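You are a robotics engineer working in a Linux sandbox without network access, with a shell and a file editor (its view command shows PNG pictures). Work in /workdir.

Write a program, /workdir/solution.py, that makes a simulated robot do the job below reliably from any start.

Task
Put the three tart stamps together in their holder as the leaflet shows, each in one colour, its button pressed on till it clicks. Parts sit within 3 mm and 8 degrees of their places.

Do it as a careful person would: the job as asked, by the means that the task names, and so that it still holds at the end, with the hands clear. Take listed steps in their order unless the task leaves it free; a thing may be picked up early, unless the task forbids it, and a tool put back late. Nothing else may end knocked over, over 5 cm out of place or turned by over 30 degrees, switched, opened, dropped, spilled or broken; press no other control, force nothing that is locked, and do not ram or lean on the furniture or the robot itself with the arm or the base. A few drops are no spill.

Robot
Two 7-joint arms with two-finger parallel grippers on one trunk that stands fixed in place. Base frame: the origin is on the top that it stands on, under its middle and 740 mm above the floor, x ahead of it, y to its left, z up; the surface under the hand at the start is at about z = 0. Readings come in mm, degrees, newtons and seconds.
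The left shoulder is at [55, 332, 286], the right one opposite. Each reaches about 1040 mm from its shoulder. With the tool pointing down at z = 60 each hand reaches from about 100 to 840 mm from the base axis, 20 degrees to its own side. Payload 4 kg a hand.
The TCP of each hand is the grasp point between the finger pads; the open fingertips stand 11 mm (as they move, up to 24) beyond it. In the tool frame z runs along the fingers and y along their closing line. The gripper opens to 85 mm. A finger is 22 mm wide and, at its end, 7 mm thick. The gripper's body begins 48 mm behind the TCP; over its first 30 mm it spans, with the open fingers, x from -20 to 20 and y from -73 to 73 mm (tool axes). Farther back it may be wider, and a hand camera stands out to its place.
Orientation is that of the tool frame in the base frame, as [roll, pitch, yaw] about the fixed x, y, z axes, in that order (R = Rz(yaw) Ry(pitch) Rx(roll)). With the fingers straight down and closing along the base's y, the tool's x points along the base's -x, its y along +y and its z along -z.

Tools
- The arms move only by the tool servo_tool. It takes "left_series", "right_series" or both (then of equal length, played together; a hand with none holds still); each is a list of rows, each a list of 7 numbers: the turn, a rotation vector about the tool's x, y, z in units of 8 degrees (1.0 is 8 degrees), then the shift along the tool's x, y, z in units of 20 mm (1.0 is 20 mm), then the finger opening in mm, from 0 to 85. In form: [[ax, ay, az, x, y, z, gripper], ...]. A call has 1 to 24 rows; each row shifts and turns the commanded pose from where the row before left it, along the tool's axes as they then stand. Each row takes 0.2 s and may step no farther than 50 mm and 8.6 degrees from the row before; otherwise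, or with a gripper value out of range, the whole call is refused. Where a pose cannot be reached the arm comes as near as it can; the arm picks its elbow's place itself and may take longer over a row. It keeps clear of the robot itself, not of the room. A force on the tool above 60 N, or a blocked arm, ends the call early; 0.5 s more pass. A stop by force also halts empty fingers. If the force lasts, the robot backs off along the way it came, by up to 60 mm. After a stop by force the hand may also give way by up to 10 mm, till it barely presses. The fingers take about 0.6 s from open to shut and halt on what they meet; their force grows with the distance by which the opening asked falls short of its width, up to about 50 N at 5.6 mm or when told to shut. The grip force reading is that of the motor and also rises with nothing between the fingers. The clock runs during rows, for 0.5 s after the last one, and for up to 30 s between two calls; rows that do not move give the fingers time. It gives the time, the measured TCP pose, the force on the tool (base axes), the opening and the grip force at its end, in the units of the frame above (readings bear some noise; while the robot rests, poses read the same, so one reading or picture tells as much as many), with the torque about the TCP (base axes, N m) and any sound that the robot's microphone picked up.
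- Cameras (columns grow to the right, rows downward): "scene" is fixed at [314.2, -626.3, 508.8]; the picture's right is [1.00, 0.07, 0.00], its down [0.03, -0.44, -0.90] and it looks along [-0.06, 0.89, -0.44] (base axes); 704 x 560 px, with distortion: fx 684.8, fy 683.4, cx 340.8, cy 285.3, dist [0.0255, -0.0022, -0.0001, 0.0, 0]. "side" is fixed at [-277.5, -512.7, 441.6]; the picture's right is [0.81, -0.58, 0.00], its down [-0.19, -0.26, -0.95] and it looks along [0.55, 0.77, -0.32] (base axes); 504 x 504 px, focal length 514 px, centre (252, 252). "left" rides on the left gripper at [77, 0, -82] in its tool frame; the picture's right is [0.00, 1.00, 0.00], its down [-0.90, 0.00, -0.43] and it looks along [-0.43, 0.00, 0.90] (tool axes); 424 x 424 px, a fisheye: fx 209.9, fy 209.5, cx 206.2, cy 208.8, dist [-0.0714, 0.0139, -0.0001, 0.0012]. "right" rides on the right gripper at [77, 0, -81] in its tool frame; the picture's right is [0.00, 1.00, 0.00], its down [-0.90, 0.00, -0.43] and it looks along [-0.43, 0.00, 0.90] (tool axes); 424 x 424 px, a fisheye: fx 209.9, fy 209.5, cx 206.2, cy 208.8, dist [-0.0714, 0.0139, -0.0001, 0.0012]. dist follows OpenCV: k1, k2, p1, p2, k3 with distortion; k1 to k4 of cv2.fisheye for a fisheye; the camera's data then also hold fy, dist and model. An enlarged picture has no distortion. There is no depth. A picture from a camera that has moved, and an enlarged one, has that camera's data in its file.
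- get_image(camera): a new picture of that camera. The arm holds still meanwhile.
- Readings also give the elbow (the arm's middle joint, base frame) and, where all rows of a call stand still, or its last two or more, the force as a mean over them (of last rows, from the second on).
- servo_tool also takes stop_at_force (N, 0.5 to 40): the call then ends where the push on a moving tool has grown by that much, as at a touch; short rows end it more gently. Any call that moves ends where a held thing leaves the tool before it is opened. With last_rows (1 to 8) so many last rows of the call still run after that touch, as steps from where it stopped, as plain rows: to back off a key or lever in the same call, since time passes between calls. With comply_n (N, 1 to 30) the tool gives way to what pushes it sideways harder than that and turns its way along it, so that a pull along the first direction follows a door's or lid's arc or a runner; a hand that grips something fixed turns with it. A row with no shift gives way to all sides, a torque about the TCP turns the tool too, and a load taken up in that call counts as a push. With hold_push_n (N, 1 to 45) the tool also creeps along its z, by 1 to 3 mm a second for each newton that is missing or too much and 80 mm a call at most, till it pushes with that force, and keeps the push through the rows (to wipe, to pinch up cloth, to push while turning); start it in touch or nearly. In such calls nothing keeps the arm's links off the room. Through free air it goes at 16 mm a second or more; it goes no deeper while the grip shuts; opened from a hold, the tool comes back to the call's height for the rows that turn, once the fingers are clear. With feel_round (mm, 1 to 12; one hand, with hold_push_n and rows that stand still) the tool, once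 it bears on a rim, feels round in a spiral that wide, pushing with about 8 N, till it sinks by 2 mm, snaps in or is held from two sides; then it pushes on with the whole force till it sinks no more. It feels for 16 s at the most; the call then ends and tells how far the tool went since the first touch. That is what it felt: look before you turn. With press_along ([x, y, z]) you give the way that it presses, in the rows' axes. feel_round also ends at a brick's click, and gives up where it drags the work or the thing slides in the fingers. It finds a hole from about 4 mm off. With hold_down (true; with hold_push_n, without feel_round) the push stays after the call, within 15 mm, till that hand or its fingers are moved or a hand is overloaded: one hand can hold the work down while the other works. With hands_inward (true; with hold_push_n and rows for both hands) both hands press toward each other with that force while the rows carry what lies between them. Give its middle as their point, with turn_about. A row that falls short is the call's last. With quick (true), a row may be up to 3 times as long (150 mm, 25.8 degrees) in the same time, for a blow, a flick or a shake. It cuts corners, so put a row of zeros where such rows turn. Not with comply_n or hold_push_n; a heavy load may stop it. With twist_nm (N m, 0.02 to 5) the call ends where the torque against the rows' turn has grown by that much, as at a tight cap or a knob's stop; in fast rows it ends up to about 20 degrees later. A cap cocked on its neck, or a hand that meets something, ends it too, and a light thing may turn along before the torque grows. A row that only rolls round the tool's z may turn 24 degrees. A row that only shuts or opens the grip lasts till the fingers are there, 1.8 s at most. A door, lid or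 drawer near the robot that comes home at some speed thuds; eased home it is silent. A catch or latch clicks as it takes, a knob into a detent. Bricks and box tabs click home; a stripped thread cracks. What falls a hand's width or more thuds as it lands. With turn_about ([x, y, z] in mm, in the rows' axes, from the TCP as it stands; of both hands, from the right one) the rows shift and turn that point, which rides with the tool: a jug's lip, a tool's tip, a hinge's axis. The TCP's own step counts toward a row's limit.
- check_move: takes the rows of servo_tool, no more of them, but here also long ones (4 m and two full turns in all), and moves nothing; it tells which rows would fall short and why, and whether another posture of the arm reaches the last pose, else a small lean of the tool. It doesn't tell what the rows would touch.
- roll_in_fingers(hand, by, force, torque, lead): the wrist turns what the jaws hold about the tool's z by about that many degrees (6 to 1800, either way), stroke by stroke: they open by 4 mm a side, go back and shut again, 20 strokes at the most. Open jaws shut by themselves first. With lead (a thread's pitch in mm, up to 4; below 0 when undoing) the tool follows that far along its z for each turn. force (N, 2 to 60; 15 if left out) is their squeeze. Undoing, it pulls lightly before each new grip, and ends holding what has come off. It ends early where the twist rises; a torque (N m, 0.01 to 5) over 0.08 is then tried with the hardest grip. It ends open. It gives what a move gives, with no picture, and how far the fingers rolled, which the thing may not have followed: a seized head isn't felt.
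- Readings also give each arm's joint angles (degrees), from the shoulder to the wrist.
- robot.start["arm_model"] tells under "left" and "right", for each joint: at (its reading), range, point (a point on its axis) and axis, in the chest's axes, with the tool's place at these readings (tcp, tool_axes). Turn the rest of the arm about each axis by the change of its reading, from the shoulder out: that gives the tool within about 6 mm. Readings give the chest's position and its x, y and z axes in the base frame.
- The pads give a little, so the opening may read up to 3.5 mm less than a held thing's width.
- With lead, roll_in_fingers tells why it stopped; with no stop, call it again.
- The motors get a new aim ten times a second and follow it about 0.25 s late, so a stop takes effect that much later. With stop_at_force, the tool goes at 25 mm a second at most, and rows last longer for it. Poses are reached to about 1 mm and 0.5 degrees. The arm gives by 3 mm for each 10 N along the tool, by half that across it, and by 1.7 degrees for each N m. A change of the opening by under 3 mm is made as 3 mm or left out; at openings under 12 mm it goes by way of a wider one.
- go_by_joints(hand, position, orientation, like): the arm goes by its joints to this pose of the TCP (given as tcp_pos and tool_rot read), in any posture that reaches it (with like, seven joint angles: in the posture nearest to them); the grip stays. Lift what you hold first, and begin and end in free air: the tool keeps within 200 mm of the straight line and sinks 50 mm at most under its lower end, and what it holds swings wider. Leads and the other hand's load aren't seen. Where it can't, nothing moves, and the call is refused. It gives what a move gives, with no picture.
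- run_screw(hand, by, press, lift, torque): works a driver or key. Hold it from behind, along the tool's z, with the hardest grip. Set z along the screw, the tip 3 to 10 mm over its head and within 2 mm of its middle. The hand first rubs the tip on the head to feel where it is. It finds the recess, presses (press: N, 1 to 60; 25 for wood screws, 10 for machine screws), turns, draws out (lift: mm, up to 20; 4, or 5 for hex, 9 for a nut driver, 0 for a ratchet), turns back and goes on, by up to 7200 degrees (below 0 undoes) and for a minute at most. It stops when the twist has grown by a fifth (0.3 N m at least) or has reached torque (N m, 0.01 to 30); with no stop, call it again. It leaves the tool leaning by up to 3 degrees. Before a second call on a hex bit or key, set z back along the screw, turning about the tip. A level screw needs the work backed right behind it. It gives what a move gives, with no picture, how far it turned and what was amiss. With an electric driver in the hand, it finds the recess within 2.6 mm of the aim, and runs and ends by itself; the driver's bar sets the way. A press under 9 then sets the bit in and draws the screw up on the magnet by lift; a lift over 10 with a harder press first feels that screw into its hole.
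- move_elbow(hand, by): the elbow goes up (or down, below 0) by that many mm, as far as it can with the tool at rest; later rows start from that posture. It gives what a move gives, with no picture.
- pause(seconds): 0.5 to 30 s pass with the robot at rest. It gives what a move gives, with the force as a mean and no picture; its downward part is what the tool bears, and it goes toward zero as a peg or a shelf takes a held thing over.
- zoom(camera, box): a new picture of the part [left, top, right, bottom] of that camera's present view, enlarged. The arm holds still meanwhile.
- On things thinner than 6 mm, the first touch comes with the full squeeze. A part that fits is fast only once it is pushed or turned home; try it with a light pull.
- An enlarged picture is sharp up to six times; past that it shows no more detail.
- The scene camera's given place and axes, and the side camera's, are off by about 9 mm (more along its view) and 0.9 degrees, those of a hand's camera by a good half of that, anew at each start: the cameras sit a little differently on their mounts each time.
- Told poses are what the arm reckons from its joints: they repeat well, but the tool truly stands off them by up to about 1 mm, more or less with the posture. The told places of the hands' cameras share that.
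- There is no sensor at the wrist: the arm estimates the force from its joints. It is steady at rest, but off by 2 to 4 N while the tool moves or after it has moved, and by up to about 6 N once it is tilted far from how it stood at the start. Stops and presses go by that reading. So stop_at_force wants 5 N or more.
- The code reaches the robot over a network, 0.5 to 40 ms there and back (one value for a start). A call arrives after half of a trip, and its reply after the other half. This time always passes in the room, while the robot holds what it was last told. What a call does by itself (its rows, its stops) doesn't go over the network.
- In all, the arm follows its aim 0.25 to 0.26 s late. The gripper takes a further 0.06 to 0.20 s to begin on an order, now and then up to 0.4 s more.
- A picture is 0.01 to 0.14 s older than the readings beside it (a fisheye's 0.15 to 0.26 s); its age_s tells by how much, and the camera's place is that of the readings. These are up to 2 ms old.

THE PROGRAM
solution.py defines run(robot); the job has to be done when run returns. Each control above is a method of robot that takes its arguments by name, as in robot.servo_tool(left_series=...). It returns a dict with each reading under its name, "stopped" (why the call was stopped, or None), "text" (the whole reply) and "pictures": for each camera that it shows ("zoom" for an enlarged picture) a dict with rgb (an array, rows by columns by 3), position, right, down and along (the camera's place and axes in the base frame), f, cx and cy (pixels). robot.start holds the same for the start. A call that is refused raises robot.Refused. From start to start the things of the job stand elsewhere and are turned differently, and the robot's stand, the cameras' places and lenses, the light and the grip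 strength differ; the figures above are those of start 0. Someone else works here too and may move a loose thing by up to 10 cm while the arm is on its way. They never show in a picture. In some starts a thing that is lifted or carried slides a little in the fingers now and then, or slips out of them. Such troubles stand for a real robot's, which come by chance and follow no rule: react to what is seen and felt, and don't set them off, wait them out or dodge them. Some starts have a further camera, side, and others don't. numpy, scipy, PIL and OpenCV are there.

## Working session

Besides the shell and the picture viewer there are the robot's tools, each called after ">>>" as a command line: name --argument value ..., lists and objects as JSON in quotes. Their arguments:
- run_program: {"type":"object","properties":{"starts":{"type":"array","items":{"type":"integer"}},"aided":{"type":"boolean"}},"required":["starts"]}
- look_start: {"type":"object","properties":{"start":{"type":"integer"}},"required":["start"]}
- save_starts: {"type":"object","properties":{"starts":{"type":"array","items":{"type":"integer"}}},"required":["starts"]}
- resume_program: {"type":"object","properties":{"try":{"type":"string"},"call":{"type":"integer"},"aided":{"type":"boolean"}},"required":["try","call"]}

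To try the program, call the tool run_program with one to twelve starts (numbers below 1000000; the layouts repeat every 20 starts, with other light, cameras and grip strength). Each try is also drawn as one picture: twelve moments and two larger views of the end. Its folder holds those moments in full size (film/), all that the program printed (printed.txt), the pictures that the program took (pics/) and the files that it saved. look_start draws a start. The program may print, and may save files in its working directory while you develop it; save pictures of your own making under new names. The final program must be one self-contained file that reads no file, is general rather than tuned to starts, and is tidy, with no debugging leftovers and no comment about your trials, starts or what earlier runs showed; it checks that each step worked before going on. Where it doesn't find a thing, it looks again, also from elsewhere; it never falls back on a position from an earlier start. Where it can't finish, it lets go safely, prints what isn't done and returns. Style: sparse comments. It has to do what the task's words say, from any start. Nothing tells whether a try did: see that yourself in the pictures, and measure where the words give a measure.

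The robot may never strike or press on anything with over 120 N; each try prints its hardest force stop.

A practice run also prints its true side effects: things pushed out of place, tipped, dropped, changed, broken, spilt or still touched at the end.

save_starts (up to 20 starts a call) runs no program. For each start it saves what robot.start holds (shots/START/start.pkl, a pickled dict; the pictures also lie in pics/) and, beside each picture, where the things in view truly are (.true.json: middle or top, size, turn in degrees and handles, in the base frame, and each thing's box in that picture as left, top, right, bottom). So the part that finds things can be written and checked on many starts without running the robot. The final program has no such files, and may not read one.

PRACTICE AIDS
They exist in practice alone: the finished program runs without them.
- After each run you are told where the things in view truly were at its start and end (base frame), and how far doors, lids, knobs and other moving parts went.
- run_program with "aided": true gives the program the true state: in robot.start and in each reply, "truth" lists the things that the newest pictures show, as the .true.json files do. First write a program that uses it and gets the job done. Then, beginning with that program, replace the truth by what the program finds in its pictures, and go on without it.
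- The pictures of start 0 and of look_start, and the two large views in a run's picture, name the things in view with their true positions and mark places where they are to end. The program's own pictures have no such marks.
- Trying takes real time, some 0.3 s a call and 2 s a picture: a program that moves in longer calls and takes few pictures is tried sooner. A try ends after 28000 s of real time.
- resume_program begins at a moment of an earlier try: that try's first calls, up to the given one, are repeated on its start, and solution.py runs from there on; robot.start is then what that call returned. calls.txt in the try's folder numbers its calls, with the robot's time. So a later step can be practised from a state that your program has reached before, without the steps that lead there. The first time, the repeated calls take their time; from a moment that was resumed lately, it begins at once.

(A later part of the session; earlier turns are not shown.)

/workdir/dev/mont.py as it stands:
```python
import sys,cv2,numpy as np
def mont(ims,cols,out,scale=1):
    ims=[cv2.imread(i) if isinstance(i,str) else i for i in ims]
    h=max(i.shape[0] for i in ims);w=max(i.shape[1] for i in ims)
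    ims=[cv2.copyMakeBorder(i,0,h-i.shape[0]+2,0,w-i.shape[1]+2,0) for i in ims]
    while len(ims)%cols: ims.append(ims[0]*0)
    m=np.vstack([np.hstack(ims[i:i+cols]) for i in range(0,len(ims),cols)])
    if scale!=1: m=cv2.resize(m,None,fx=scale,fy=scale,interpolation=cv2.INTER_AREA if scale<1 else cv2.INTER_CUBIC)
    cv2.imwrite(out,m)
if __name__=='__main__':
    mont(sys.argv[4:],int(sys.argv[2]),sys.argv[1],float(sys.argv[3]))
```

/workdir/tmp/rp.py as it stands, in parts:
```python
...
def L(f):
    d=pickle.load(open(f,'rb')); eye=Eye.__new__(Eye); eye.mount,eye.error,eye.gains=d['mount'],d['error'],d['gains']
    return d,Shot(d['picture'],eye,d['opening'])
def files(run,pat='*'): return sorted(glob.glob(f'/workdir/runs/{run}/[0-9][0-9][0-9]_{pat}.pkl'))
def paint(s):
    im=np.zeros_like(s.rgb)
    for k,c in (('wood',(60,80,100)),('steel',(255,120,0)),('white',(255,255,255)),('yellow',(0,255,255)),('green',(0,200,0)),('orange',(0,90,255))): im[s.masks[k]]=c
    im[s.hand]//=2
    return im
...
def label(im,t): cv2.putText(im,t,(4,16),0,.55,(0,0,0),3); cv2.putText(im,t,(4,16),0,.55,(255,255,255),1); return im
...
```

```bash
cd /workdir && sed -n 331,740p src/d_job.py
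```

```text
        for way in self.ways(self.arm.aim, goal, self.boxes()):
            if self.arm.reaches([*way, goal]):
                return [*way, goal]
        return None

    def travel(self, goal):
        if not self.visit([goal]):
            raise Trouble('there is no free way for the hand')

    def carry(self, goal):
        """Takes the held part to goal, low over the table."""
        route = self.route(goal)
        if not route:
            raise Trouble(f'there is no free way for the {self.held}')
        way = skimming(route[:-1], self.boxes(), self.cloud())
        self.arm.move(way[0], step=10)
        self.arm.move(*way[1:], goal, step=20, rest=2)

    def go_high(self, pose):
        arm = self.arm
        if self.holder is not None and arm.aim[2, 3] < 280:
            self.travel(tool(apply(self.holder, (0, 0, 300)), heading_of(pose), 10))
        way = [raised(arm.aim, max(0, 300 - arm.aim[2, 3])), pose]
        if not arm.reaches(way):
            return False
        arm.move(*way, rest=3)
        return True

    def unwind(self):
        """Brings a contorted arm back to its usual posture, high over the table."""
        arm = self.arm
        if not arm.contorted:
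            return
        for inward, lean in product((1, .5, 0), (lean_of(arm.aim), 0, 30)):
            top = tool((*arm.aim[:2, 3], HUB[2, 3]), heading_of(arm.aim), lean)
            way = [raised(arm.aim, 20), top, frame(inward * (HUB - top)[:3, 3]) @ top]
            if arm.reaches(way):
                arm.move(*way)
                if arm.swing(HUB):
                    return

    # Planning

    def cost(self, pose, width, cloud):
        """How awkward it is to open or shut the fingers at pose."""
        strain = self.arm.strain(pose) + self.arm.strain(raised(pose, 90)) / 2
        boxes = hand_boxes(min(width + 13, 85))
        if strain == np.inf or lowest(pose, boxes[6:]) < 8:
            return np.inf
        gap = clearance(pose, boxes, cloud)
        return strain + 150 / (gap - 1.5) if gap > 2 else np.inf

    def plan(self, part, placings, seat=None, rough=False):
        """The best way to take the part and put it in one of the poses that placings(held, grasp, width) gives."""
        arm, cloud, known, options = self.arm, self.cloud(without=part), {}, []
        cloud = cloud[cloud[:, 2] > np.linalg.norm(cloud[:, None, :2] - [part.middle[:2], self.holder[:2, 3]],
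                                                   axis=2).min(1) - 400]
        twins = [part]
        if part.kind == 'spring' and part.tilt > 15:
            twins.append(part.at(part.pose @ nudge((0, 0, part.height), (180, 0, 0))))
        ways = [(awkward + self.cost(grasp, width, cloud), twin, grasp, width)
                for twin in twins for awkward, grasp, width in grasps(twin, rough)]
        for cost, twin, grasp, width in sorted(ways, key=lambda way: way[0])[:100 if rough else None]:
            if cost == np.inf:
                break
            for awkward, place in placings(twin.at(inverse(grasp) @ twin.pose), grasp, width):
                key = round(heading_of(place) / 8), round(lean_of(place) / 3), *np.round(place[:3, 3] / (25, 25, 4))
                if key not in known:
                    known[key] = self.cost(place, width, cloud)
                turn = abs(heading_of(place) - heading_of(grasp))
                options.append((cost + awkward + known[key] + turn / 30, Plan(twin, grasp, width, place)))
        refused = []
        for cost, plan in sorted(options, key=lambda option: option[0]):
            if cost == np.inf or len(refused) > 60:
                break
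            if not any(np.allclose(pose[:3, :3], end[:3, :3], atol=.06) and np.allclose(pose, end, atol=15)
                       for pose in refused for end in (plan.grasp, plan.place)):
                fault = self.fault(plan, seat, cloud)
                if fault is None:
                    part.pose = plan.part.pose
                    return plan._replace(part=part)
                refused.append(fault)
        return None

    def fault(self, plan, seat, cloud):
        """The end of the plan that the arm cannot get to, if any."""
        arm, (part, grasp, width, place) = self.arm, plan
        empty, full = hand_boxes(min(width + 14, 85)), laden(part.at(inverse(grasp) @ part.pose), width)
        ends = [(grasp, viewpoint(grasp, part.middle, empty)),
                (place, aloft(place, empty) if seat is None else viewpoint(place, seat[:3, 3], empty))]
        for end, view in ends:
            way = next(self.ways(arm.aim, view, empty), None)
            shaft = [view, *path([end, aloft(end, empty)], 15, 10)]
            if way is None or min(clearance(pose, empty, cloud) for pose in shaft) < 2 \
                    or not arm.reaches([*way, aloft(end, empty), end]):
                return end
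        fetch, bring = next(self.ways(arm.aim, grasp, empty), None), next(self.ways(grasp, place, full), None)
        return None if fetch and bring and arm.reaches([*fetch, grasp, *bring, place]) else place

    def plan_seating(self, part, seat):
        return self.plan(part, lambda held, grasp, width: seatings(held, seat), seat) if part.tilt < 12 else None

    def plan_righting(self, part):
        """A way to stand the part on a free spot, or to lay it where it can be stood up next."""
        cloud, spots = self.cloud(without=part), []
        grid = np.mgrid[160:460:20, -140:340:20].reshape(2, -1).T
        room = KDTree(cloud[cloud[:, 2] < 40, :2]).query(grid)[0]
        for spot in grid[np.argsort(np.linalg.norm(grid - (300, 50), axis=1) / 15 - np.minimum(room, 75))]:
            if len(spots) < 6 and all(np.linalg.norm(spot - other) > 60 for other in [*spots, part.middle[:2]]):
                spots.append(tuple(spot))

        @lru_cache(None)
        def hindrance(spot, way):
            steep = tool((*spot, 27), way, -38), tool((*spot, 25), way + 180, 58)
            return min(200, *(self.cost(pose, KINDS[part.kind].width, cloud) for pose in steep))

        return self.plan(part, lambda held, grasp, width: set_downs(held, width, rightings(held), spots, hindrance)) \
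            or self.plan(part, lambda held, grasp, width: set_downs(held, width, [(0, lean_of(grasp))], spots, hindrance),
                         rough=True)

    # Taking

    def confirm(self, part):
        """The part as it lies now, seen from the present viewpoint."""
        shot = self.arm.shoot(disc(part.middle, 80, (0, 30)))
        found = find_parts(shot) if part.tilt < 12 else []
        near = [other for other in found if str(other) == str(part) and np.linalg.norm(other.middle - part.middle) < 10]
        seen = max((measured(guess, shot) for guess in [part, *near]), key=lambda guess: guess.score)
        if seen.score < .28:
            self.lose(part, 'is not where it was')
        self.loose = [other for other in self.loose if other is not part]
        self.note([other for other in found if other.score > .85 and other not in near])
        self.note([seen])
        return seen

    def take(self, plan):
        arm = self.arm
        arm.opening = min(plan.width + 14, 85)
        self.travel(viewpoint(plan.grasp, plan.part.middle, self.boxes()))
        seen = self.confirm(plan.part)
        grasp = follow(plan.grasp, plan.part, seen)
        if clearance(grasp, self.boxes(), self.cloud(without=seen)) < .5:
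            raise Trouble(f'something is in the way beside the {seen}')
        over = raised(grasp, seen.points[:, 2].max() + 8 - lowest(grasp, self.boxes()[:6]))
        arm.move(aloft(raised(over, 10), self.boxes()), raised(over, 10), step=14)
        arm.move(over, step=4, rest=3)
        part = measured(seen, arm.shoot(np.vstack([seen.points + way for way in corners((-8, -8, 0), (8, 8, 0))])))
        if part.score < .22:
            self.lose(seen, 'is not where it was')
        grasp = follow(grasp, seen, part)
        arm.move(raised(grasp, over[2, 3] - grasp[2, 3]), step=4)
        if arm.lower(raised(grasp, 2)) and arm.pose[2, 3] > grasp[2, 3] + 3:
            self.lose(seen, 'could not be reached by the fingers')
        arm.settle(grasp, apply(inverse(grasp), part.grip_point))
        held = part.at(inverse(arm.pose) @ part.pose)
        arm.grip(0)
        if arm.width < 4 or part.tilt < 12 and not KINDS[part.kind].width - 2.5 < arm.width < plan.width + 2.5:
            self.lose(seen, f'was not gripped (the opening reads {arm.width:.1f} mm)')
        self.loose.remove(seen)
        self.held, self.origin = squared(held) if abs(held.axis[1]) < .3 else held, grasp

    def hold_shot(self):
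        points = apply(self.arm.pose, self.held.points)
        return self.arm.shoot(np.vstack([points + way for way in corners((-3, -3, -14), (3, 3, 4))]))

    def study_hold(self):
        """Measures the part in the fingers while it still rests on its support, as a basis for seeing a slide."""
        shot, held = self.hold_shot(), self.held
        resting = held.at(shot.tool @ held.pose)
        x, score = polish(held.bodies, lambda x, shot: inverse(shot.camera) @ slid(resting, x), (1, 1, 3), shot,
                          shot.hand, 2 * shot.scale(resting.middle))
        print('    study', x.round(2), round(score, 2))
        if score > .3:
            self.held = held.at(inverse(shot.tool) @ slid(resting, x))
        self.basis = in_fingers(self.held, shot, False)

    def has_slid(self):
        """Looks at the held part, and takes any slide in the fingers into account."""
        if self.arm.width < 4:
            raise Trouble(f'the {self.held} slipped from the fingers')
        if self.held.kind == 'spring':
            return False  # its coils look too much alike; it is seated by touch
        now = in_fingers(self.basis, self.hold_shot(), True)
        if not now.sides:
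            now.pose = now.pose @ nudge((0, 0, 0), (0, 0, -azimuth((inverse(self.basis.pose) @ now.pose)[:3, 0])))
        moved = np.abs(now.points - self.basis.points).max()
        print('    hold', (now.middle - self.basis.middle).round(2), round(moved, 2), round(self.basis.score, 2), round(now.score, 2))
        if moved < 1.2 or now.score < .3:
            return False
        self.held, self.basis = self.held.at(now.pose @ inverse(self.basis.pose) @ self.held.pose), now
        return True

    def release(self):
        """Opens the fingers and rises; the part counts as missing until it is seen again."""
        arm = self.arm
        if self.held:
            self.missing, self.held = self.held.at(arm.pose @ self.held.pose), None
        if arm.opening < arm.width + 5:
            arm.grip(max(arm.width, 8) + 13)
        arm.move(aloft(raised(arm.aim, 20), self.boxes()), step=10)

    def set_down(self, place):
        self.carry(raised(place, CARRY_GAP))
        self.arm.lower(raised(place, -1), 2)
        self.release()

    def let_go(self):
        """Puts a held part back where it was taken, or failing that down where it is."""
        arm = self.arm
        if self.held and arm.width > 4 and 'left the tool' not in (arm.reading['stopped'] or ''):
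            try:
                return self.set_down(self.origin)
            except Trouble:
                arm.lower(raised(arm.aim, -lowest(arm.aim, self.boxes())))
        self.release()

    # Placing

    def station_shot(self, colour):
        middle = self.seat('plunger', colour)[:3, 3]
        return self.arm.shoot(np.vstack([disc(middle, 38, (12, 45)), disc(middle, 16, (95,))]))

    def in_place(self, part, colour, shot):
        """The part as the shot shows it on its seat, or None."""
        seen = measured(part, shot)
        tilt = tilted(seen, shot).tilt if part.kind == 'plunger' else 0
        off = np.linalg.norm((seen.pose - self.seat(part.kind, colour))[:3, 3])
        print('    placed', (seen.pose[:2, 3] - self.seat(part.kind, colour)[:2, 3]).round(2), round(tilt, 1), round(seen.score, 2))
        return seen if seen.score > .34 and off < 4 and tilt < 3.5 else None

    def sight(self, seat, colour, shot):
        """The seat, moved to where the shot shows the frame or the part that lies in it."""
        stamp = self.stamps[colour]
        above = [disc(seat[:3, 3], 7, (50, 81))] if len(stamp) > 2 else []
        above += self.held.at(shot.tool @ self.held.pose).placed if self.held else []
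        hidden = shot.hand | shot.silhouette(above, 5)
        if stamp:
            base = measured(stamp[:2][-1], shot, hidden)
            pose, clear = raised(base.pose, seat[2, 3] - base.pose[2, 3]), base.score > .34
        else:
            pose = self.seat('plunger', colour)
            solids = [FRAMES[list(STATIONS).index(colour)] - (0, STATIONS[colour], pose[2, 3])]
            x, score = fit(solids, lambda x, shot: inverse(shot.camera) @ pose @ nudge((x[0], x[1], 0), (0, 0, x[2])),
                           (1.5, 1.5, 2), [(shot, filled_in(shot.masks['white']), hidden)], 12)
            pose, clear = pose @ nudge((x[0], x[1], 0), (0, 0, x[2])), score > .6
        print('    sight', (pose - seat)[:2, 3].round(2), round(wrapped(azimuth(pose[:3, 0]) - azimuth(seat[:3, 0]), 30), 1), round(base.score if stamp else score, 2))
        return pose if clear and np.linalg.norm((pose - seat)[:3, 3]) < 4 else seat

    def facing(self, seat, place):
        """The seat, turned as its shape allows to suit the tool at place."""
        yaw, sides = azimuth((inverse(seat) @ place @ self.held.pose)[:3, 0]), self.held.sides
        return seat @ frame(turn=rot('z', yaw - wrapped(yaw, 360 / sides) if sides else yaw))

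    def fit_part(self, plan, colour):
        arm, kind, stamp = self.arm, plan.part.kind, self.stamps[colour]
        seat = self.seat(kind, colour)
        arm.opening = plan.width + 14
        self.travel(viewpoint(plan.place, seat[:3, 3], self.boxes()))
        shot = self.station_shot(colour)
        if stamp and not self.in_place(stamp[-1], colour, shot):
            self.lose(stamp.pop(), 'is no longer in place')
        seat = self.sight(seat, colour, shot)
        self.take(plan)
        self.study_hold()
        self.carry(raised(self.facing(seat, plan.place) @ inverse(self.held.pose), HOVER[kind] + 10))
        self.has_slid()
        seat = self.facing(self.sight(seat, colour, self.station_shot(colour)), arm.aim)
        arm.snapped = False
        place = self.insert(seat)
        snapped = kind == 'button' and self.press(place, self.held.pose[:3, 3])
        self.release()
        self.travel(viewpoint(arm.aim, seat[:3, 3], self.boxes()))
        if not self.accept(self.missing.at(seat), colour, snapped):
            raise Trouble(f'the {plan.part} is not on its seat')

    def accept(self, part, colour, snapped):
        """Counts the part as fitted if it is seen on its seat and, for a button, has snapped on."""
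        part = self.in_place(part, colour, self.station_shot(colour))
        if part is None or part.kind == 'button' and not snapped and not self.press_on_top(part):
            return False
        self.stamps[colour].append(part)
        self.missing = None
        return True

    def insert(self, seat):
        """Lowers the part onto seat, feeling round where it catches, and gives the tool's pose for it."""
        arm, kind = self.arm, self.held.kind
        height, caught, wiggles = HOVER[kind], -np.inf, list(WIGGLES)
        for _ in range(len(WIGGLES) + 3):
            place = frame(wiggles[0]) @ seat @ inverse(self.held.pose)
            arm.settle(raised(place, height), self.held.pose[:3, 3])
            if height < 14 or not arm.lower(raised(place, 9), 2):
                arm.lower(raised(place, -3), 1)
            height = (arm.pose @ self.held.pose)[2, 3] - seat[2, 3]
            print('    touch', True, round(height, 2), wiggles[0][:2].round(1), (arm.pose @ self.held.pose)[:2, 3] - seat[:2, 3], arm.force)
            if height < ENTERED[kind]:
                return place
            arm.move(raised(place, height + 3), step=3, rest=2)
            if abs(height - caught) < 3 or not self.has_slid():
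                wiggles = wiggles[1:] + wiggles[:1]
            caught, height = height, (arm.aim @ self.held.pose)[2, 3] - seat[2, 3]
        raise Trouble(f'the {self.held} would not go on')

    def press(self, place, point):
        """Presses straight down, making up for the arm's sideways give; tells whether the button snapped."""
        arm, start, rest = self.arm, self.arm.aim, self.arm.force
        while not arm.snapped:
            drift = apply(place, point) - apply(arm.pose, point) + .15 * (arm.force - rest)
            arm.play([frame((*np.clip(.8 * drift[:2], -1.5, 1.5), -3)) @ arm.aim] * 3)
            print('      press', (apply(arm.pose, point) - apply(place, point)).round(1), arm.force, arm.snapped)
            if arm.reading['stopped']:
                arm.aim = arm.pose
                break
            if arm.force[2] > 52 or arm.pose[2, 3] < place[2, 3] - 6 or arm.aim[2, 3] < place[2, 3] - 42:
                break
        arm.move(raised(start, arm.pose[2, 3] - start[2, 3]), step=6, rest=2)
        return arm.snapped

    def press_on_top(self, button):
        arm, cloud, tip = self.arm, self.cloud(), np.array([0, 0, fingertip(0)])
        poses = [tool(apply(button.pose, (0, 0, button.height)), heading, 0) @ frame(-tip) for heading in range(0, 180, 15)]
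        place = min(poses, key=lambda pose: self.cost(pose, 0, cloud))
        arm.grip(0)
        arm.snapped = False
        self.travel(raised(place, 15))
        arm.settle(raised(place, 12), tip)
        snapped = arm.lower(raised(place, -4), 1) and self.press(place, tip)
        self.release()
        return snapped

    # The job

    def to_do(self):
        return [(kind, colour) for rank, kind in enumerate(STEPS) for colour, stamp in self.stamps.items()
                if len(stamp) <= rank]

    def find_again(self, part):
        """Looks first on the seat that the part was over, then round about."""
        self.missing = None
        for colour, stamp in self.stamps.items():
            seated = self.seated(part.kind, colour)
            distance = np.linalg.norm((seated.middle - part.middle)[:2])
            due = str(seated) == str(part) and len(stamp) == STEPS.index(part.kind)
            if distance < 50 and len(stamp) == 1:
                # A knock can leave a plunger on its frame's rim, which only touch tells; so it is fitted anew.
                self.loose.append(stamp.pop())
            if due and distance < 20 and self.visit(self.overhead(seated.pose[:3, 3])):
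                if part.kind in ('spring', 'button'):
                    if self.accept(seated, colour, False):
                        return
                elif seen := self.in_place(seated, colour, self.station_shot(colour)):
                    self.loose.append(seen)
                    return
        self.search_near(part)

    def put_aside(self, parts):
        for part in parts:
            if plan := self.plan_righting(part):
                self.take(plan)
                self.set_down(plan.place)
                return True
        return False

    def advance(self, kind, colour):
        """Does the next thing toward fitting that part; tells whether there was any."""
        if self.missing:
            self.find_again(self.missing)
            return True
        seated = self.seated(kind, colour)
        wanted = sorted((part for part in self.loose if str(part) == str(seated)),
                        key=lambda part: np.linalg.norm(part.middle - self.holder[:3, 3]))
        in_the_way = [part for part in self.loose if not (kind == 'plunger' and part in wanted)
                      and np.linalg.norm((part.points - seated.middle)[:, :2], axis=1).min() < 26]
        if self.put_aside(in_the_way):
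            return True
        for part in wanted:
            if plan := self.plan_seating(part, seated.pose):
                self.fit_part(plan, colour)
                return True
        if self.put_aside(wanted):
            return True
        self.loose = [part for part in self.loose if part not in wanted]
        return any(map(self.search_near, wanted)) or self.search_table(seated)

    def work(self):
        rounds = Counter()
        while self.to_do():
            step = self.to_do()[0]
            rounds[step] += 1
            try:
                self.unwind()
                if rounds[step] > 30 or not self.advance(*step):
                    return
            except Trouble as trouble:
                print(f'Trouble: {trouble}')
                self.let_go()


def run(robot):
    park_left(robot)
    job = Job(robot)
    try:
        job.get_bearings()
        job.work()
        job.unwind()
        job.go_high(HUB)
    except Trouble as trouble:
        print(f'Stopped: {trouble}')
    left = ', '.join(f'{kind} of the {colour} stamp' for kind, colour in job.to_do())
    print(f'Not done: {left}' if left else 'All three stamps are put together.')
```

```bash
cd /workdir && cat dev/tail.py dev/drops.py dev/sum.py tmp/rp.py
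```

```text
# ---- development tail ----
import pickle, sys, time as _time
np.set_printoptions(precision=2, suppress=True, linewidth=170)
_log = open('log.txt', 'w')
_print = print
def print(*a, **k):
    _print(*a, **k, file=_log); _log.flush()
    if not str(a[0]).startswith(' '): _print(*a, **k)
_count = [0]; _calls = [0]; _truth = {}
def _wrap(cls, name, after):
    old = getattr(cls, name)
    def new(self, *a, **k):
        out = old(self, *a, **k); after(self, out, *a, **k); return out
    setattr(cls, name, new)
class _Robot:
    def __init__(s, r): s._r = r; s.start = r.start; s.Refused = r.Refused; s.last = r.start
    def __getattr__(s, n):
        def call(**k):
            _calls[0] += 1
            out = getattr(s._r, n)(**k); s.last = out
            if n == 'check_move':
                if 'fall short' in out['text']: print('      check:', out['text'][:170].replace('\n', ' '))
            elif n != 'zoom':
                extra = [l for l in out['text'].split('\n') if not l.startswith(('left_', 'right_', 'chest', 'time', 'right joints', 'left joints', 'hardest', 'stops so', 'truth', 'head pan'))]
                if extra and 'as much as was asked' not in str(extra): print('      !! call', _calls[0], out.get('time'), str(extra)[:260])
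                if out['right_elbow'][2] < 380: print('      !! low elbow', out['right_elbow'], out['right_joint angles'])
            job = _JOB[0]
            if job is None or 'right_tcp_pos' not in out: return out
            T = frame(out['right_tcp_pos'], rot('xyz', out['right_tool_rot']))
            for t in out.get('truth') or []:
                if 'stamp' not in t['name'] or 'leaflet' in t['name']: continue
                c = np.array(t['centre']); rel = apply(inverse(T), c)
                if job.held and job.held.kind in t['name'] and np.linalg.norm(rel) < 45 and ('spring' in t['name'] or job.held.colour in t['name']):
                    v = np.r_[rel - job.held.middle, t['tilt'] / 2]
                    if np.abs(v - _truth.get('held', 0)).max() > 3.5 and out['right_width'] < KINDS[job.held.kind].width + 3:
                        print('      ** in hand off by', v[:3].round(1), 'tilt', t['tilt'], 'call', _calls[0], 'tcp', T[:3, 3].round(), 'w', out['right_width']); _truth['held'] = v
                    continue
                old = _truth.setdefault(t['name'], [])
                v = np.r_[c, t['tilt'] / 2]
                if not any(np.abs(v - o).max() < 2.5 for o in old):
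                    kind = t['name'].split()[-1]
                    home = job.holder is not None and t['tilt'] < 3 and any(np.abs(c - Part(kind, 'green', job.seat(kind, k)).middle).max() < 2.5 for k in STATIONS)
                    if len(old) >= (3 if 'spring' in t['name'] else 1) and not home: print('      truth', t['name'], t['centre'], t['yaw'], t['tilt'], 'call', _calls[0], 'tcp', T[:3, 3].round())
                    old.append(v)
            if not job.held: _truth['held'] = 0
            return out
        return call
def _shot(arm, shot, points):
    who = sys._getframe(2).f_code.co_name; who = sys._getframe(3).f_code.co_name if who in ('hold_shot', 'station_shot', 'look_about') else who; job = _JOB[0]
    name = '%03d_%s' % (_count[0], who); _count[0] += 1
    P = lambda p: (p.kind, p.colour, p.pose)
    d = dict(picture=shot.picture, opening=shot.opening, mount=arm.eye.mount, error=arm.eye.error, gains=arm.eye.gains, holder=job.holder, call=_calls[0],
             loose=[P(p) for p in job.loose], stamps={c: [P(p) for p in s] for c, s in job.stamps.items()}, held=job.held and P(job.held), basis=job.basis and P(job.basis), missing=job.missing and P(job.missing), truth=arm.robot.last.get('truth'))
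    if who == 'examine': f = sys._getframe(2).f_locals; d.update(spot=f['spot'], wanted=P(f['wanted']))
    pickle.dump(d, open(name + '.pkl', 'wb'))
_wrap(Arm, 'shoot', _shot)
_JOB = [None]
_wrap(Job, '__init__', lambda job, out, robot: _JOB.__setitem__(0, job))
_wrap(Job, 'get_bearings', lambda job, out: (print('  holder', job.holder[:2, 3], round(azimuth(job.holder[:3, 0]), 2), 'eye', job.arm.eye.error[:3, 3], Rotation.from_matrix(job.arm.eye.error[:3, :3]).as_rotvec(degrees=True)),
      print('  stock', [(str(p), p.pose[:2, 3].round().tolist(), round(float(p.score), 2)) for p in job.loose], len(job.clutter)), len(job.loose) != 12 and print('  !! parts found', len(job.loose))))
_wrap(Job, 'plan', lambda job, out, part, placings, seat=None, rough=False: print(f'  == {part} call {_calls[0]} shot {_count[0]} at', part.middle, 'seat' if seat is not None else 'ROUGH' if rough else 'RIGHT', out and 'heading %.0f -> %.0f lean %.0f -> %.0f z %.0f' % (heading_of(out.grasp), heading_of(out.place), lean_of(out.grasp), lean_of(out.place), out.grasp[2, 3])))
_measured = measured
def measured(part, *a):
    out = _measured(part, *a); who = sys._getframe(1).f_code.co_name
    if who in ('take',): print('   ', who, '%s %.1f %.2f' % (out.pose[:2, 3], azimuth(out.pose[:3, 0]), out.score))
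    return out
_wrap(Arm, 'settle', lambda arm, out, goal, point, **k: print('    settle', apply(arm.pose, point) - apply(goal, point), 'call', _calls[0]))
_wrap(Job, 'confirm', lambda job, out, part: print('    confirm', '%s %.1f %.2f' % (out.middle, azimuth(out.pose[:3, 0]), out.score)))
_wrap(Arm, 'swing', lambda arm, out, goal: print('    swing', out, np.round(arm.reading['right_joint angles']).astype(int).tolist(), 'call', _calls[0]))
_unwind = Job.unwind
def unwind(job):
    if job.arm.contorted: print('    contorted', np.round(job.arm.reading['right_joint angles']).astype(int).tolist())
    _unwind(job)
Job.unwind = unwind
_run = run
def run(robot):
    t = _time.time()
    _run(_Robot(robot))
    print('real s', round(_time.time() - t), 'calls', _calls[0], 'shots', _count[0])

# ---- forced drops ----
_carry = Job.carry; _done = set(); _rng = [None]
MODE, KINDS_DROPPED = 'end', STEPS
def carry(job, goal):
    arm = job.arm
    if _rng[0] is None: _rng[0] = np.random.default_rng(int(abs(arm.eye.error[0, 3]) * 1e4))
    rng, step = _rng[0], job.to_do()[0]
    if sys._getframe(1).f_code.co_name != 'fit_part' or step in _done or step[0] not in KINDS_DROPPED: return _carry(job, goal)
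    _done.add(step)
    way = skimming(job.route(goal)[:-1], job.boxes(), job.cloud()) + [goal]
    mode = MODE if MODE != 'mixed' else rng.choice(['topple', 'route', 'end'])
    n = {'topple': int(len(way) * rng.uniform(.05, .5)), 'route': int(len(way) * rng.uniform(.3, 1)), 'end': len(way) - rng.integers(0, 3)}[mode]
    arm.move(way[0], step=10); arm.move(*way[1:max(n, 1)], step=20)
    if mode == 'topple':
        for t in rng.permutation([-40, 40, 30, -30]):
            pose = raised(arm.aim, 45) @ nudge((0, 0, 0), (0, t, 0))
            if arm.reaches([pose]) and clearance(pose, job.boxes(), job.cloud()) > 8: arm.move(raised(arm.aim, 45), pose); break
    if mode == 'end': arm.move(frame((*rng.normal(0, 3, 2), 0)) @ arm.aim, rest=2)
    print('  ## DROP', job.held, mode, (arm.pose @ job.held.pose)[:3, 3].round())
    arm.opening = arm.width + 12
    try: arm.move(rest=2)
    except Trouble: pass
    arm.grip(0)
    raise Trouble('forced drop')
Job.carry = carry
import sys,re,glob
for D in [d for p in sys.argv[1:] for d in sorted(glob.glob('/workdir/runs/'+p))]:
    print('#',D.split('/')[-1]); cur=None; rows=[]
    for l in open(D+'/log.txt'):
        l=l.rstrip(); t=l.strip()
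        if t.startswith('=='):
            m=re.match(r'== (\w)\w* (\w\w)\w* call (\d+) shot (\d+) at (\[.*?\]) (.*)',t)
            cur=[f'{m[1]}{m[2]} c{m[3]} s{m[4]} '+re.sub(r'heading | -> |lean ',lambda k:{'heading ':'h',' -> ':'>','lean ':'l'}[k[0]],m[6])]; rows.append(cur)
        elif cur is None:
            if t.startswith(('!!','check','Not')): rows.append([t[:150]])
        elif t.startswith(('check:','!! low elbow')):
            k='X' if t[0]=='c' else 'E'
            if re.fullmatch(r'[XE]\d+',cur[-1]) and cur[-1][0]==k: cur[-1]=k+str(int(cur[-1][1:])+1)
            else: cur.append(k+'1')
        elif t.startswith('touch'): cur.append('t%.1f'%float(t.split()[2]))
        elif t.startswith('hold'):
            v=t.split(']')[1].split()
            if float(v[0])>1.2 or float(v[2])<.42: cur.append(re.sub(r'\s+',' ',t))
        elif t.startswith(('take','confirm','study','sight','placed')):
            if float(t.split()[-1])<.38 or t.startswith(('sight','placed')) and max(abs(float(x)) for x in t.split('[')[1].split(']')[0].split())>2.2: cur.append(re.sub(r'\s+',' ',t))
        elif t.startswith('press'):
            if t.endswith('True'): cur.append('snap %s N'%t.split(']')[1].split()[-1])
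        elif t.startswith(('contorted','swing True','settle','stock','real')) or 'heard: snap' in t or 'head pan' in t: pass
        elif 'forced drop' in t or 'heard: thud' in t and 'stopped' not in t: pass
        elif t.startswith('** in hand') and max(abs(float(x)) for x in t.split('[')[1].split(']')[0].split())<3.5: pass
        elif t.startswith('truth'):
            t=re.sub(r' tcp.*|stamp |\.0','',t)
            if cur[-1].split('[')[0]==t.split('[')[0]: cur[-1]=t
            else: cur.append(t)
        else: cur.append(re.sub(r'\s+',' ',t)[:170])
    quiet=[]
    for r in rows:
        if all(re.match(r't-?\d|snap',x) for x in r[1:]) and 1<len(r)<7: quiet.append(r[0].split()[0]+':'+','.join(x.replace('snap ','').replace(' ','') for x in r[1:]))
        else: print('  ',' | '.join(r)[:520])
    print('   ok',' '.join(quiet))
import sys,glob,pickle,time,os; sys.path.insert(0,'/workdir/dev')
exec(''.join(open('/workdir/src/'+f).read() for f in sorted(os.listdir('/workdir/src'))))
from mont import mont
np.set_printoptions(precision=2,suppress=True,linewidth=170)
LENS=pickle.load(open('/workdir/shots/0/start.pkl','rb'))
def L(f):
    d=pickle.load(open(f,'rb')); eye=Eye.__new__(Eye); eye.mount,eye.error,eye.gains=d['mount'],d['error'],d['gains']
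    return d,Shot(d['picture'],eye,d['opening'])
def files(run,pat='*'): return sorted(glob.glob(f'/workdir/runs/{run}/[0-9][0-9][0-9]_{pat}.pkl'))
def paint(s):
    im=np.zeros_like(s.rgb)
    for k,c in (('wood',(60,80,100)),('steel',(255,120,0)),('white',(255,255,255)),('yellow',(0,255,255)),('green',(0,200,0)),('orange',(0,90,255))): im[s.masks[k]]=c
    im[s.hand]//=2
    return im
def draw(s,solids,im=None,c=(255,0,0)):
    im=s.rgb[...,::-1].copy() if im is None else im
    for q in solids: cv2.polylines(im,[cv2.convexHull(np.round(s.project(q)*16).astype(np.int32))],True,c,1,cv2.LINE_AA,4)
    return im
def label(im,t): cv2.putText(im,t,(4,16),0,.55,(0,0,0),3); cv2.putText(im,t,(4,16),0,.55,(255,255,255),1); return im
def sheet(run,lo,hi,cols=6,scale=.7,out='/workdir/tmp/a.png'):
    ims=[]
    for f in files(run):
        if lo<=int(os.path.basename(f)[:3])<hi:
            d,s=L(f); ims.append(label(s.rgb[...,::-1].copy(),os.path.basename(f)[:-4]))
    mont(ims,cols,out,scale)
def jobat(run,n):
    F=files(run); d,s=L(F[n])
    job=Job.__new__(Job); arm=Arm.__new__(Arm); job.arm=arm
    arm.aim=s.tool; arm.opening=85.; arm.eye=s.eye; arm.reaches=lambda g:True
    arm.shoulder=np.add(LENS['chest position'],LENS['arm_model']['right']['point'][1])
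    job.holder=d['holder']; job.held=None; job.survey=[]; job.known=[]
    S=[Shot(L(f)[0]['picture'],s.eye,85) for f in F[:12] if 'look_round' in f]
    job.map_clutter(S,[Part(*p) for p in L(F[15])[0]['loose']])
    job.stamps={c:[Part(*p) for p in v] for c,v in d['stamps'].items()}
    job.loose=[Part(*p) for p in d['loose']]
    return job,S,d
def plot(job,marks=(),out='/workdir/tmp/a.png'):
    im=np.full((1000,1100,3),255,np.uint8); px=lambda p:(int(680-p[1]),int(780-p[0]))
    c=job.cloud(); c=c[np.argsort(c[:,2])]
    for p in c: cv2.circle(im,px(p),3,tuple(int(v) for v in cv2.applyColorMap(np.uint8([[min(255,p[2]*2)]]),cv2.COLORMAP_JET)[0,0]),-1)
    for p in job.loose: cv2.putText(im,p.colour[0]+p.kind[:2],px(p.middle+(0,-15,0)),0,.5,(0,0,0),1)
    cv2.imwrite(out,im)
if __name__=='__main__': sheet(sys.argv[1],int(sys.argv[2]),int(sys.argv[3]),*[eval(a) for a in sys.argv[4:]])
```

```bash
cd /workdir && python3 dev/sum.py '021*' | tail -12 | cut -c1-520; ls runs/021_start48 | grep pkl | tail -70 | tr '\n' ' '; tail -40 runs/021_start48/log.txt | cut -c1-200
```

```text
   ysh c530 s112 RIGHT h60>60 l0>0 z 45 | truth yellow shell [380, -40, 17] -118 0 call 546 | examine [380.5 -40.6 17. ] 0 112 0.95 4
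   gsh c628 s133 seat h168>90 l-10>-10 z 29 | ## DROP green shell end [311. 133. 106.] | truth green shell [421, 103, 23] -48 142 call 648 | placed [-2.4 -2.72] 0 0.0 | examine [416.3 94.6 17. ] 180 70 0.97 4
   gpl c672 s143 seat h0>-0 l0>0 z 69 | t1.6 | X1
   gsh c706 s150 RIGHT h38>-40 l40>-38 z 27 | truth green shell [306, -65, 22] -130 90 call 725 | examine [305.6 -64.9 21.6] 90 139 0.96 4
   gsh c744 s157 RIGHT h139>100 l-30>60 z 32 | truth green shell [179, 161, 17] -170 0 call 762 | examine [179.1 160.7 17. ] 0 84 0.95 4
   osh c820 s171 seat h60>90 l0>0 z 29 | ## DROP orange shell end [298. 70. 74.] | truth orange plunger [304, 68, 48] -150 7 call 842
   osh c849 s176 RIGHT h90>100 l0>0 z 45 | truth orange shell [380, -39, 17] -140 0 call 867 | examine [380.5 -39.2 17. ] 0 -159 0.94 4
   ssp c954 s197 seat h105>104 l20>20 z 30 | ## DROP steel spring end [312. 211. 102.] | truth spring [372, 202, 7] 82 90 call 976 | placed [7.39 0.31] 0 0.0 | examine [371.6 200.6 6.3] 90 172 0.75 4
   ssp c1062 s215 seat h75>73 l10>10 z 29 | ## DROP steel spring end [312. 152. 101.] | truth spring [306, 156, 54] 121 0 call 1084 | placed [7.82 9.53] 0 0.0
   ssp c1096 s221 RIGHT h172>80 l-20>61 z 30 | truth spring [421, 118, 11] 24 0 call 1113 | examine [421.5 116.4 10.2] 0 -44 0.88 4
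   ssp c1135 s228 seat h15>11 l20>20 z 30 | ** in hand off by [ 3.7 -14.5 18.3] tilt 0 call 1161 tcp [292. 139. 89.] w 13.1 | ** in hand off by [ 4.2 -13.8 15.5] tilt 0 call 1162 tcp [293. 139. 87.] w 13.1 | t6.4 | truth green plunger [300, 143, 48] -90 4 call 1163 | truth green shell [301, 142, 35] -180 5 call 1163 | truth spring [306, 160, 55] 118 7 call 1163 | examine [304.7 177.8 6.3] 90 157 0.31 2 | examine [312.1 238.3 6.3] 90 -102 0.59 2 | examine [ 303.2 -158.6 22. ] 33 114 0.7 2 | examine [304.2 167.4 37.6
   ok ypl:t0.1 opl:t0.2 ypl:t-0.3 ysh:t0.3 gsh:t-0.0 opl:t0.1 osh:t0.3 ssp:t21.5,t21.3,t21.3,t21.8,t-1.4
212_study_hold.pkl 213_fit_part.pkl 214_accept.pkl 215_fit_part.pkl 216_confirm.pkl 217_take.pkl 218_study_hold.pkl 219_accept.pkl 220_search_near.pkl 221_confirm.pkl 222_take.pkl 223_search_near.pkl 224_examine.pkl 225_examine.pkl 226_examine.pkl 227_examine.pkl 228_fit_part.pkl 229_confirm.pkl 230_take.pkl 231_study_hold.pkl 232_fit_part.pkl 233_accept.pkl 234_look_round.pkl 235_look_round.pkl 236_look_round.pkl 237_look_round.pkl 238_look_round.pkl 239_look_round.pkl 240_look_round.pkl 241_look_round.pkl 242_look_round.pkl 243_look_round.pkl 244_examine.pkl 245_examine.pkl 246_examine.pkl 247_examine.pkl 248_examine.pkl 249_examine.pkl 250_examine.pkl 251_examine.pkl 252_examine.pkl 253_examine.pkl 254_examine.pkl 255_examine.pkl 256_examine.pkl 257_examine.pkl 258_examine.pkl 259_examine.pkl 260_examine.pkl 261_examine.pkl 262_examine.pkl 263_examine.pkl 264_examine.pkl 265_look_round.pkl 266_look_round.pkl 267_look_round.pkl 268_look_round.pkl 269_look_round.pkl 270_look_round.pkl 271_look_round.pkl 272_look_round.pkl 273_look_round.pkl 274_look_round.pkl 275_examine.pkl 276_examine.pkl 277_examine.pkl 278_examine.pkl 279_examine.pkl 280_examine.pkl 281_examine.pkl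     settle [-0.84  0.23 -0.45] call 1077
    study [-0.19 -0.36  0.2 ] 0.61
  ## DROP steel spring end [312. 152. 101.]
      truth stamp spring [306.0, 156.0, 54.0] 121.0 0 call 1084 tcp [311. 150. 130.]
Trouble: forced drop
    placed [7.82 9.53] 0 0.0
  == steel spring call 1096 shot 221 at [371.63 200.59   6.3 ] RIGHT heading 172 -> 80 lean -20 -> 61 z 30
    confirm [371.63 200.59   6.3 ] -98.1 1.00
    take [382.22 199.09] -98.1 1.00
    settle [ 0.24 -0.21 -0.71] call 1106
      ** in hand off by [-0.3  0.9  0.4] tilt 90 call 1109 tcp [363. 202.  54.] w 13.6
      ** in hand off by [0.  0.8 0.7] tilt 13 call 1110 tcp [303. 141. 114.] w 13.6
      truth stamp spring [421.0, 118.0, 11.0] 24.0 0 call 1113 tcp [416.  99.  23.]
    contorted [-5, 58, -48, 124, 34, -27, 32]
    swing True [58, 13, -1, 71, 0, 96, 1] call 1117
    examine [421.5 116.4  10.2] 0 -44 0.88 4
  == steel spring call 1135 shot 228 at [421.48 116.39  10.2 ] seat heading 15 -> 11 lean 20 -> 20 z 30
    placed [ 0.18 -0.07] 0 0.74
    sight [ 0.18 -0.07] 0.0 0.74
    confirm [420.74 117.1   10.2 ] 23.7 0.84
    take [420.09 117.1 ] 23.8 0.58
    settle [ 0.03 -0.59 -0.09] call 1150
    study [ 0.42  0.16 -0.09] 0.7
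    sight [0.04 0.65] 0.1 0.68
    settle [-0.31 -0.07  0.  ] call 1160
      ** in hand off by [  3.7 -14.5  18.3] tilt 0 call 1161 tcp [292. 139.  89.] w 13.1
      ** in hand off by [ 0.8 -0.3 -0.7] tilt 0 call 1162 tcp [293. 139.  87.] w 13.1
      ** in hand off by [  4.2 -13.8  15.5] tilt 0 call 1162 tcp [293. 139.  87.] w 13.1
    touch True 6.4 [0. 0.] [-1.21  0.43] [-2.7 -2.   1.2]
      truth green stamp plunger [300.0, 143.0, 48.0] -90.0 4 call 1163 tcp [293. 138.  87.]
      truth green stamp shell [301.0, 142.0, 35.0] -180.0 5 call 1163 tcp [293. 138.  87.]
      truth stamp spring [300.0, 144.0, 63.0] 25.0 5 call 1163 tcp [293. 138.  87.]
      truth stamp spring [306.0, 160.0, 55.0] 118.0 7 call 1163 tcp [293. 138.  87.]
    placed [-0.84 -0.2 ] 0 0.79
    examine [304.7 177.8   6.3] 90 157 0.31 2
    examine [312.1 238.3   6.3] 90 -102 0.59 2
    examine [ 303.2 -158.6   22. ] 33 114 0.7 2
    examine [304.2 167.4  37.6] 53 -75 0.1 3
Not done: spring of the orange stamp, button of the yellow stamp, button of the green stamp, button of the orange stamp
real s 1442 calls 1299 shots 282
```

```bash
cd /workdir/tmp && cat > t1.py <<'E'
exec(open('rp.py').read().split("if __name__")[0])
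run='021_start48'
ims=[]
for n in (219,220,228,233):
    d,s=L(files(run)[n]); ims+= [label(s.rgb[...,::-1].copy(),str(n)),paint(s)]
mont(ims,4,'a.png',.8)
E
python3 t1.py
```

```text
(no output)
```

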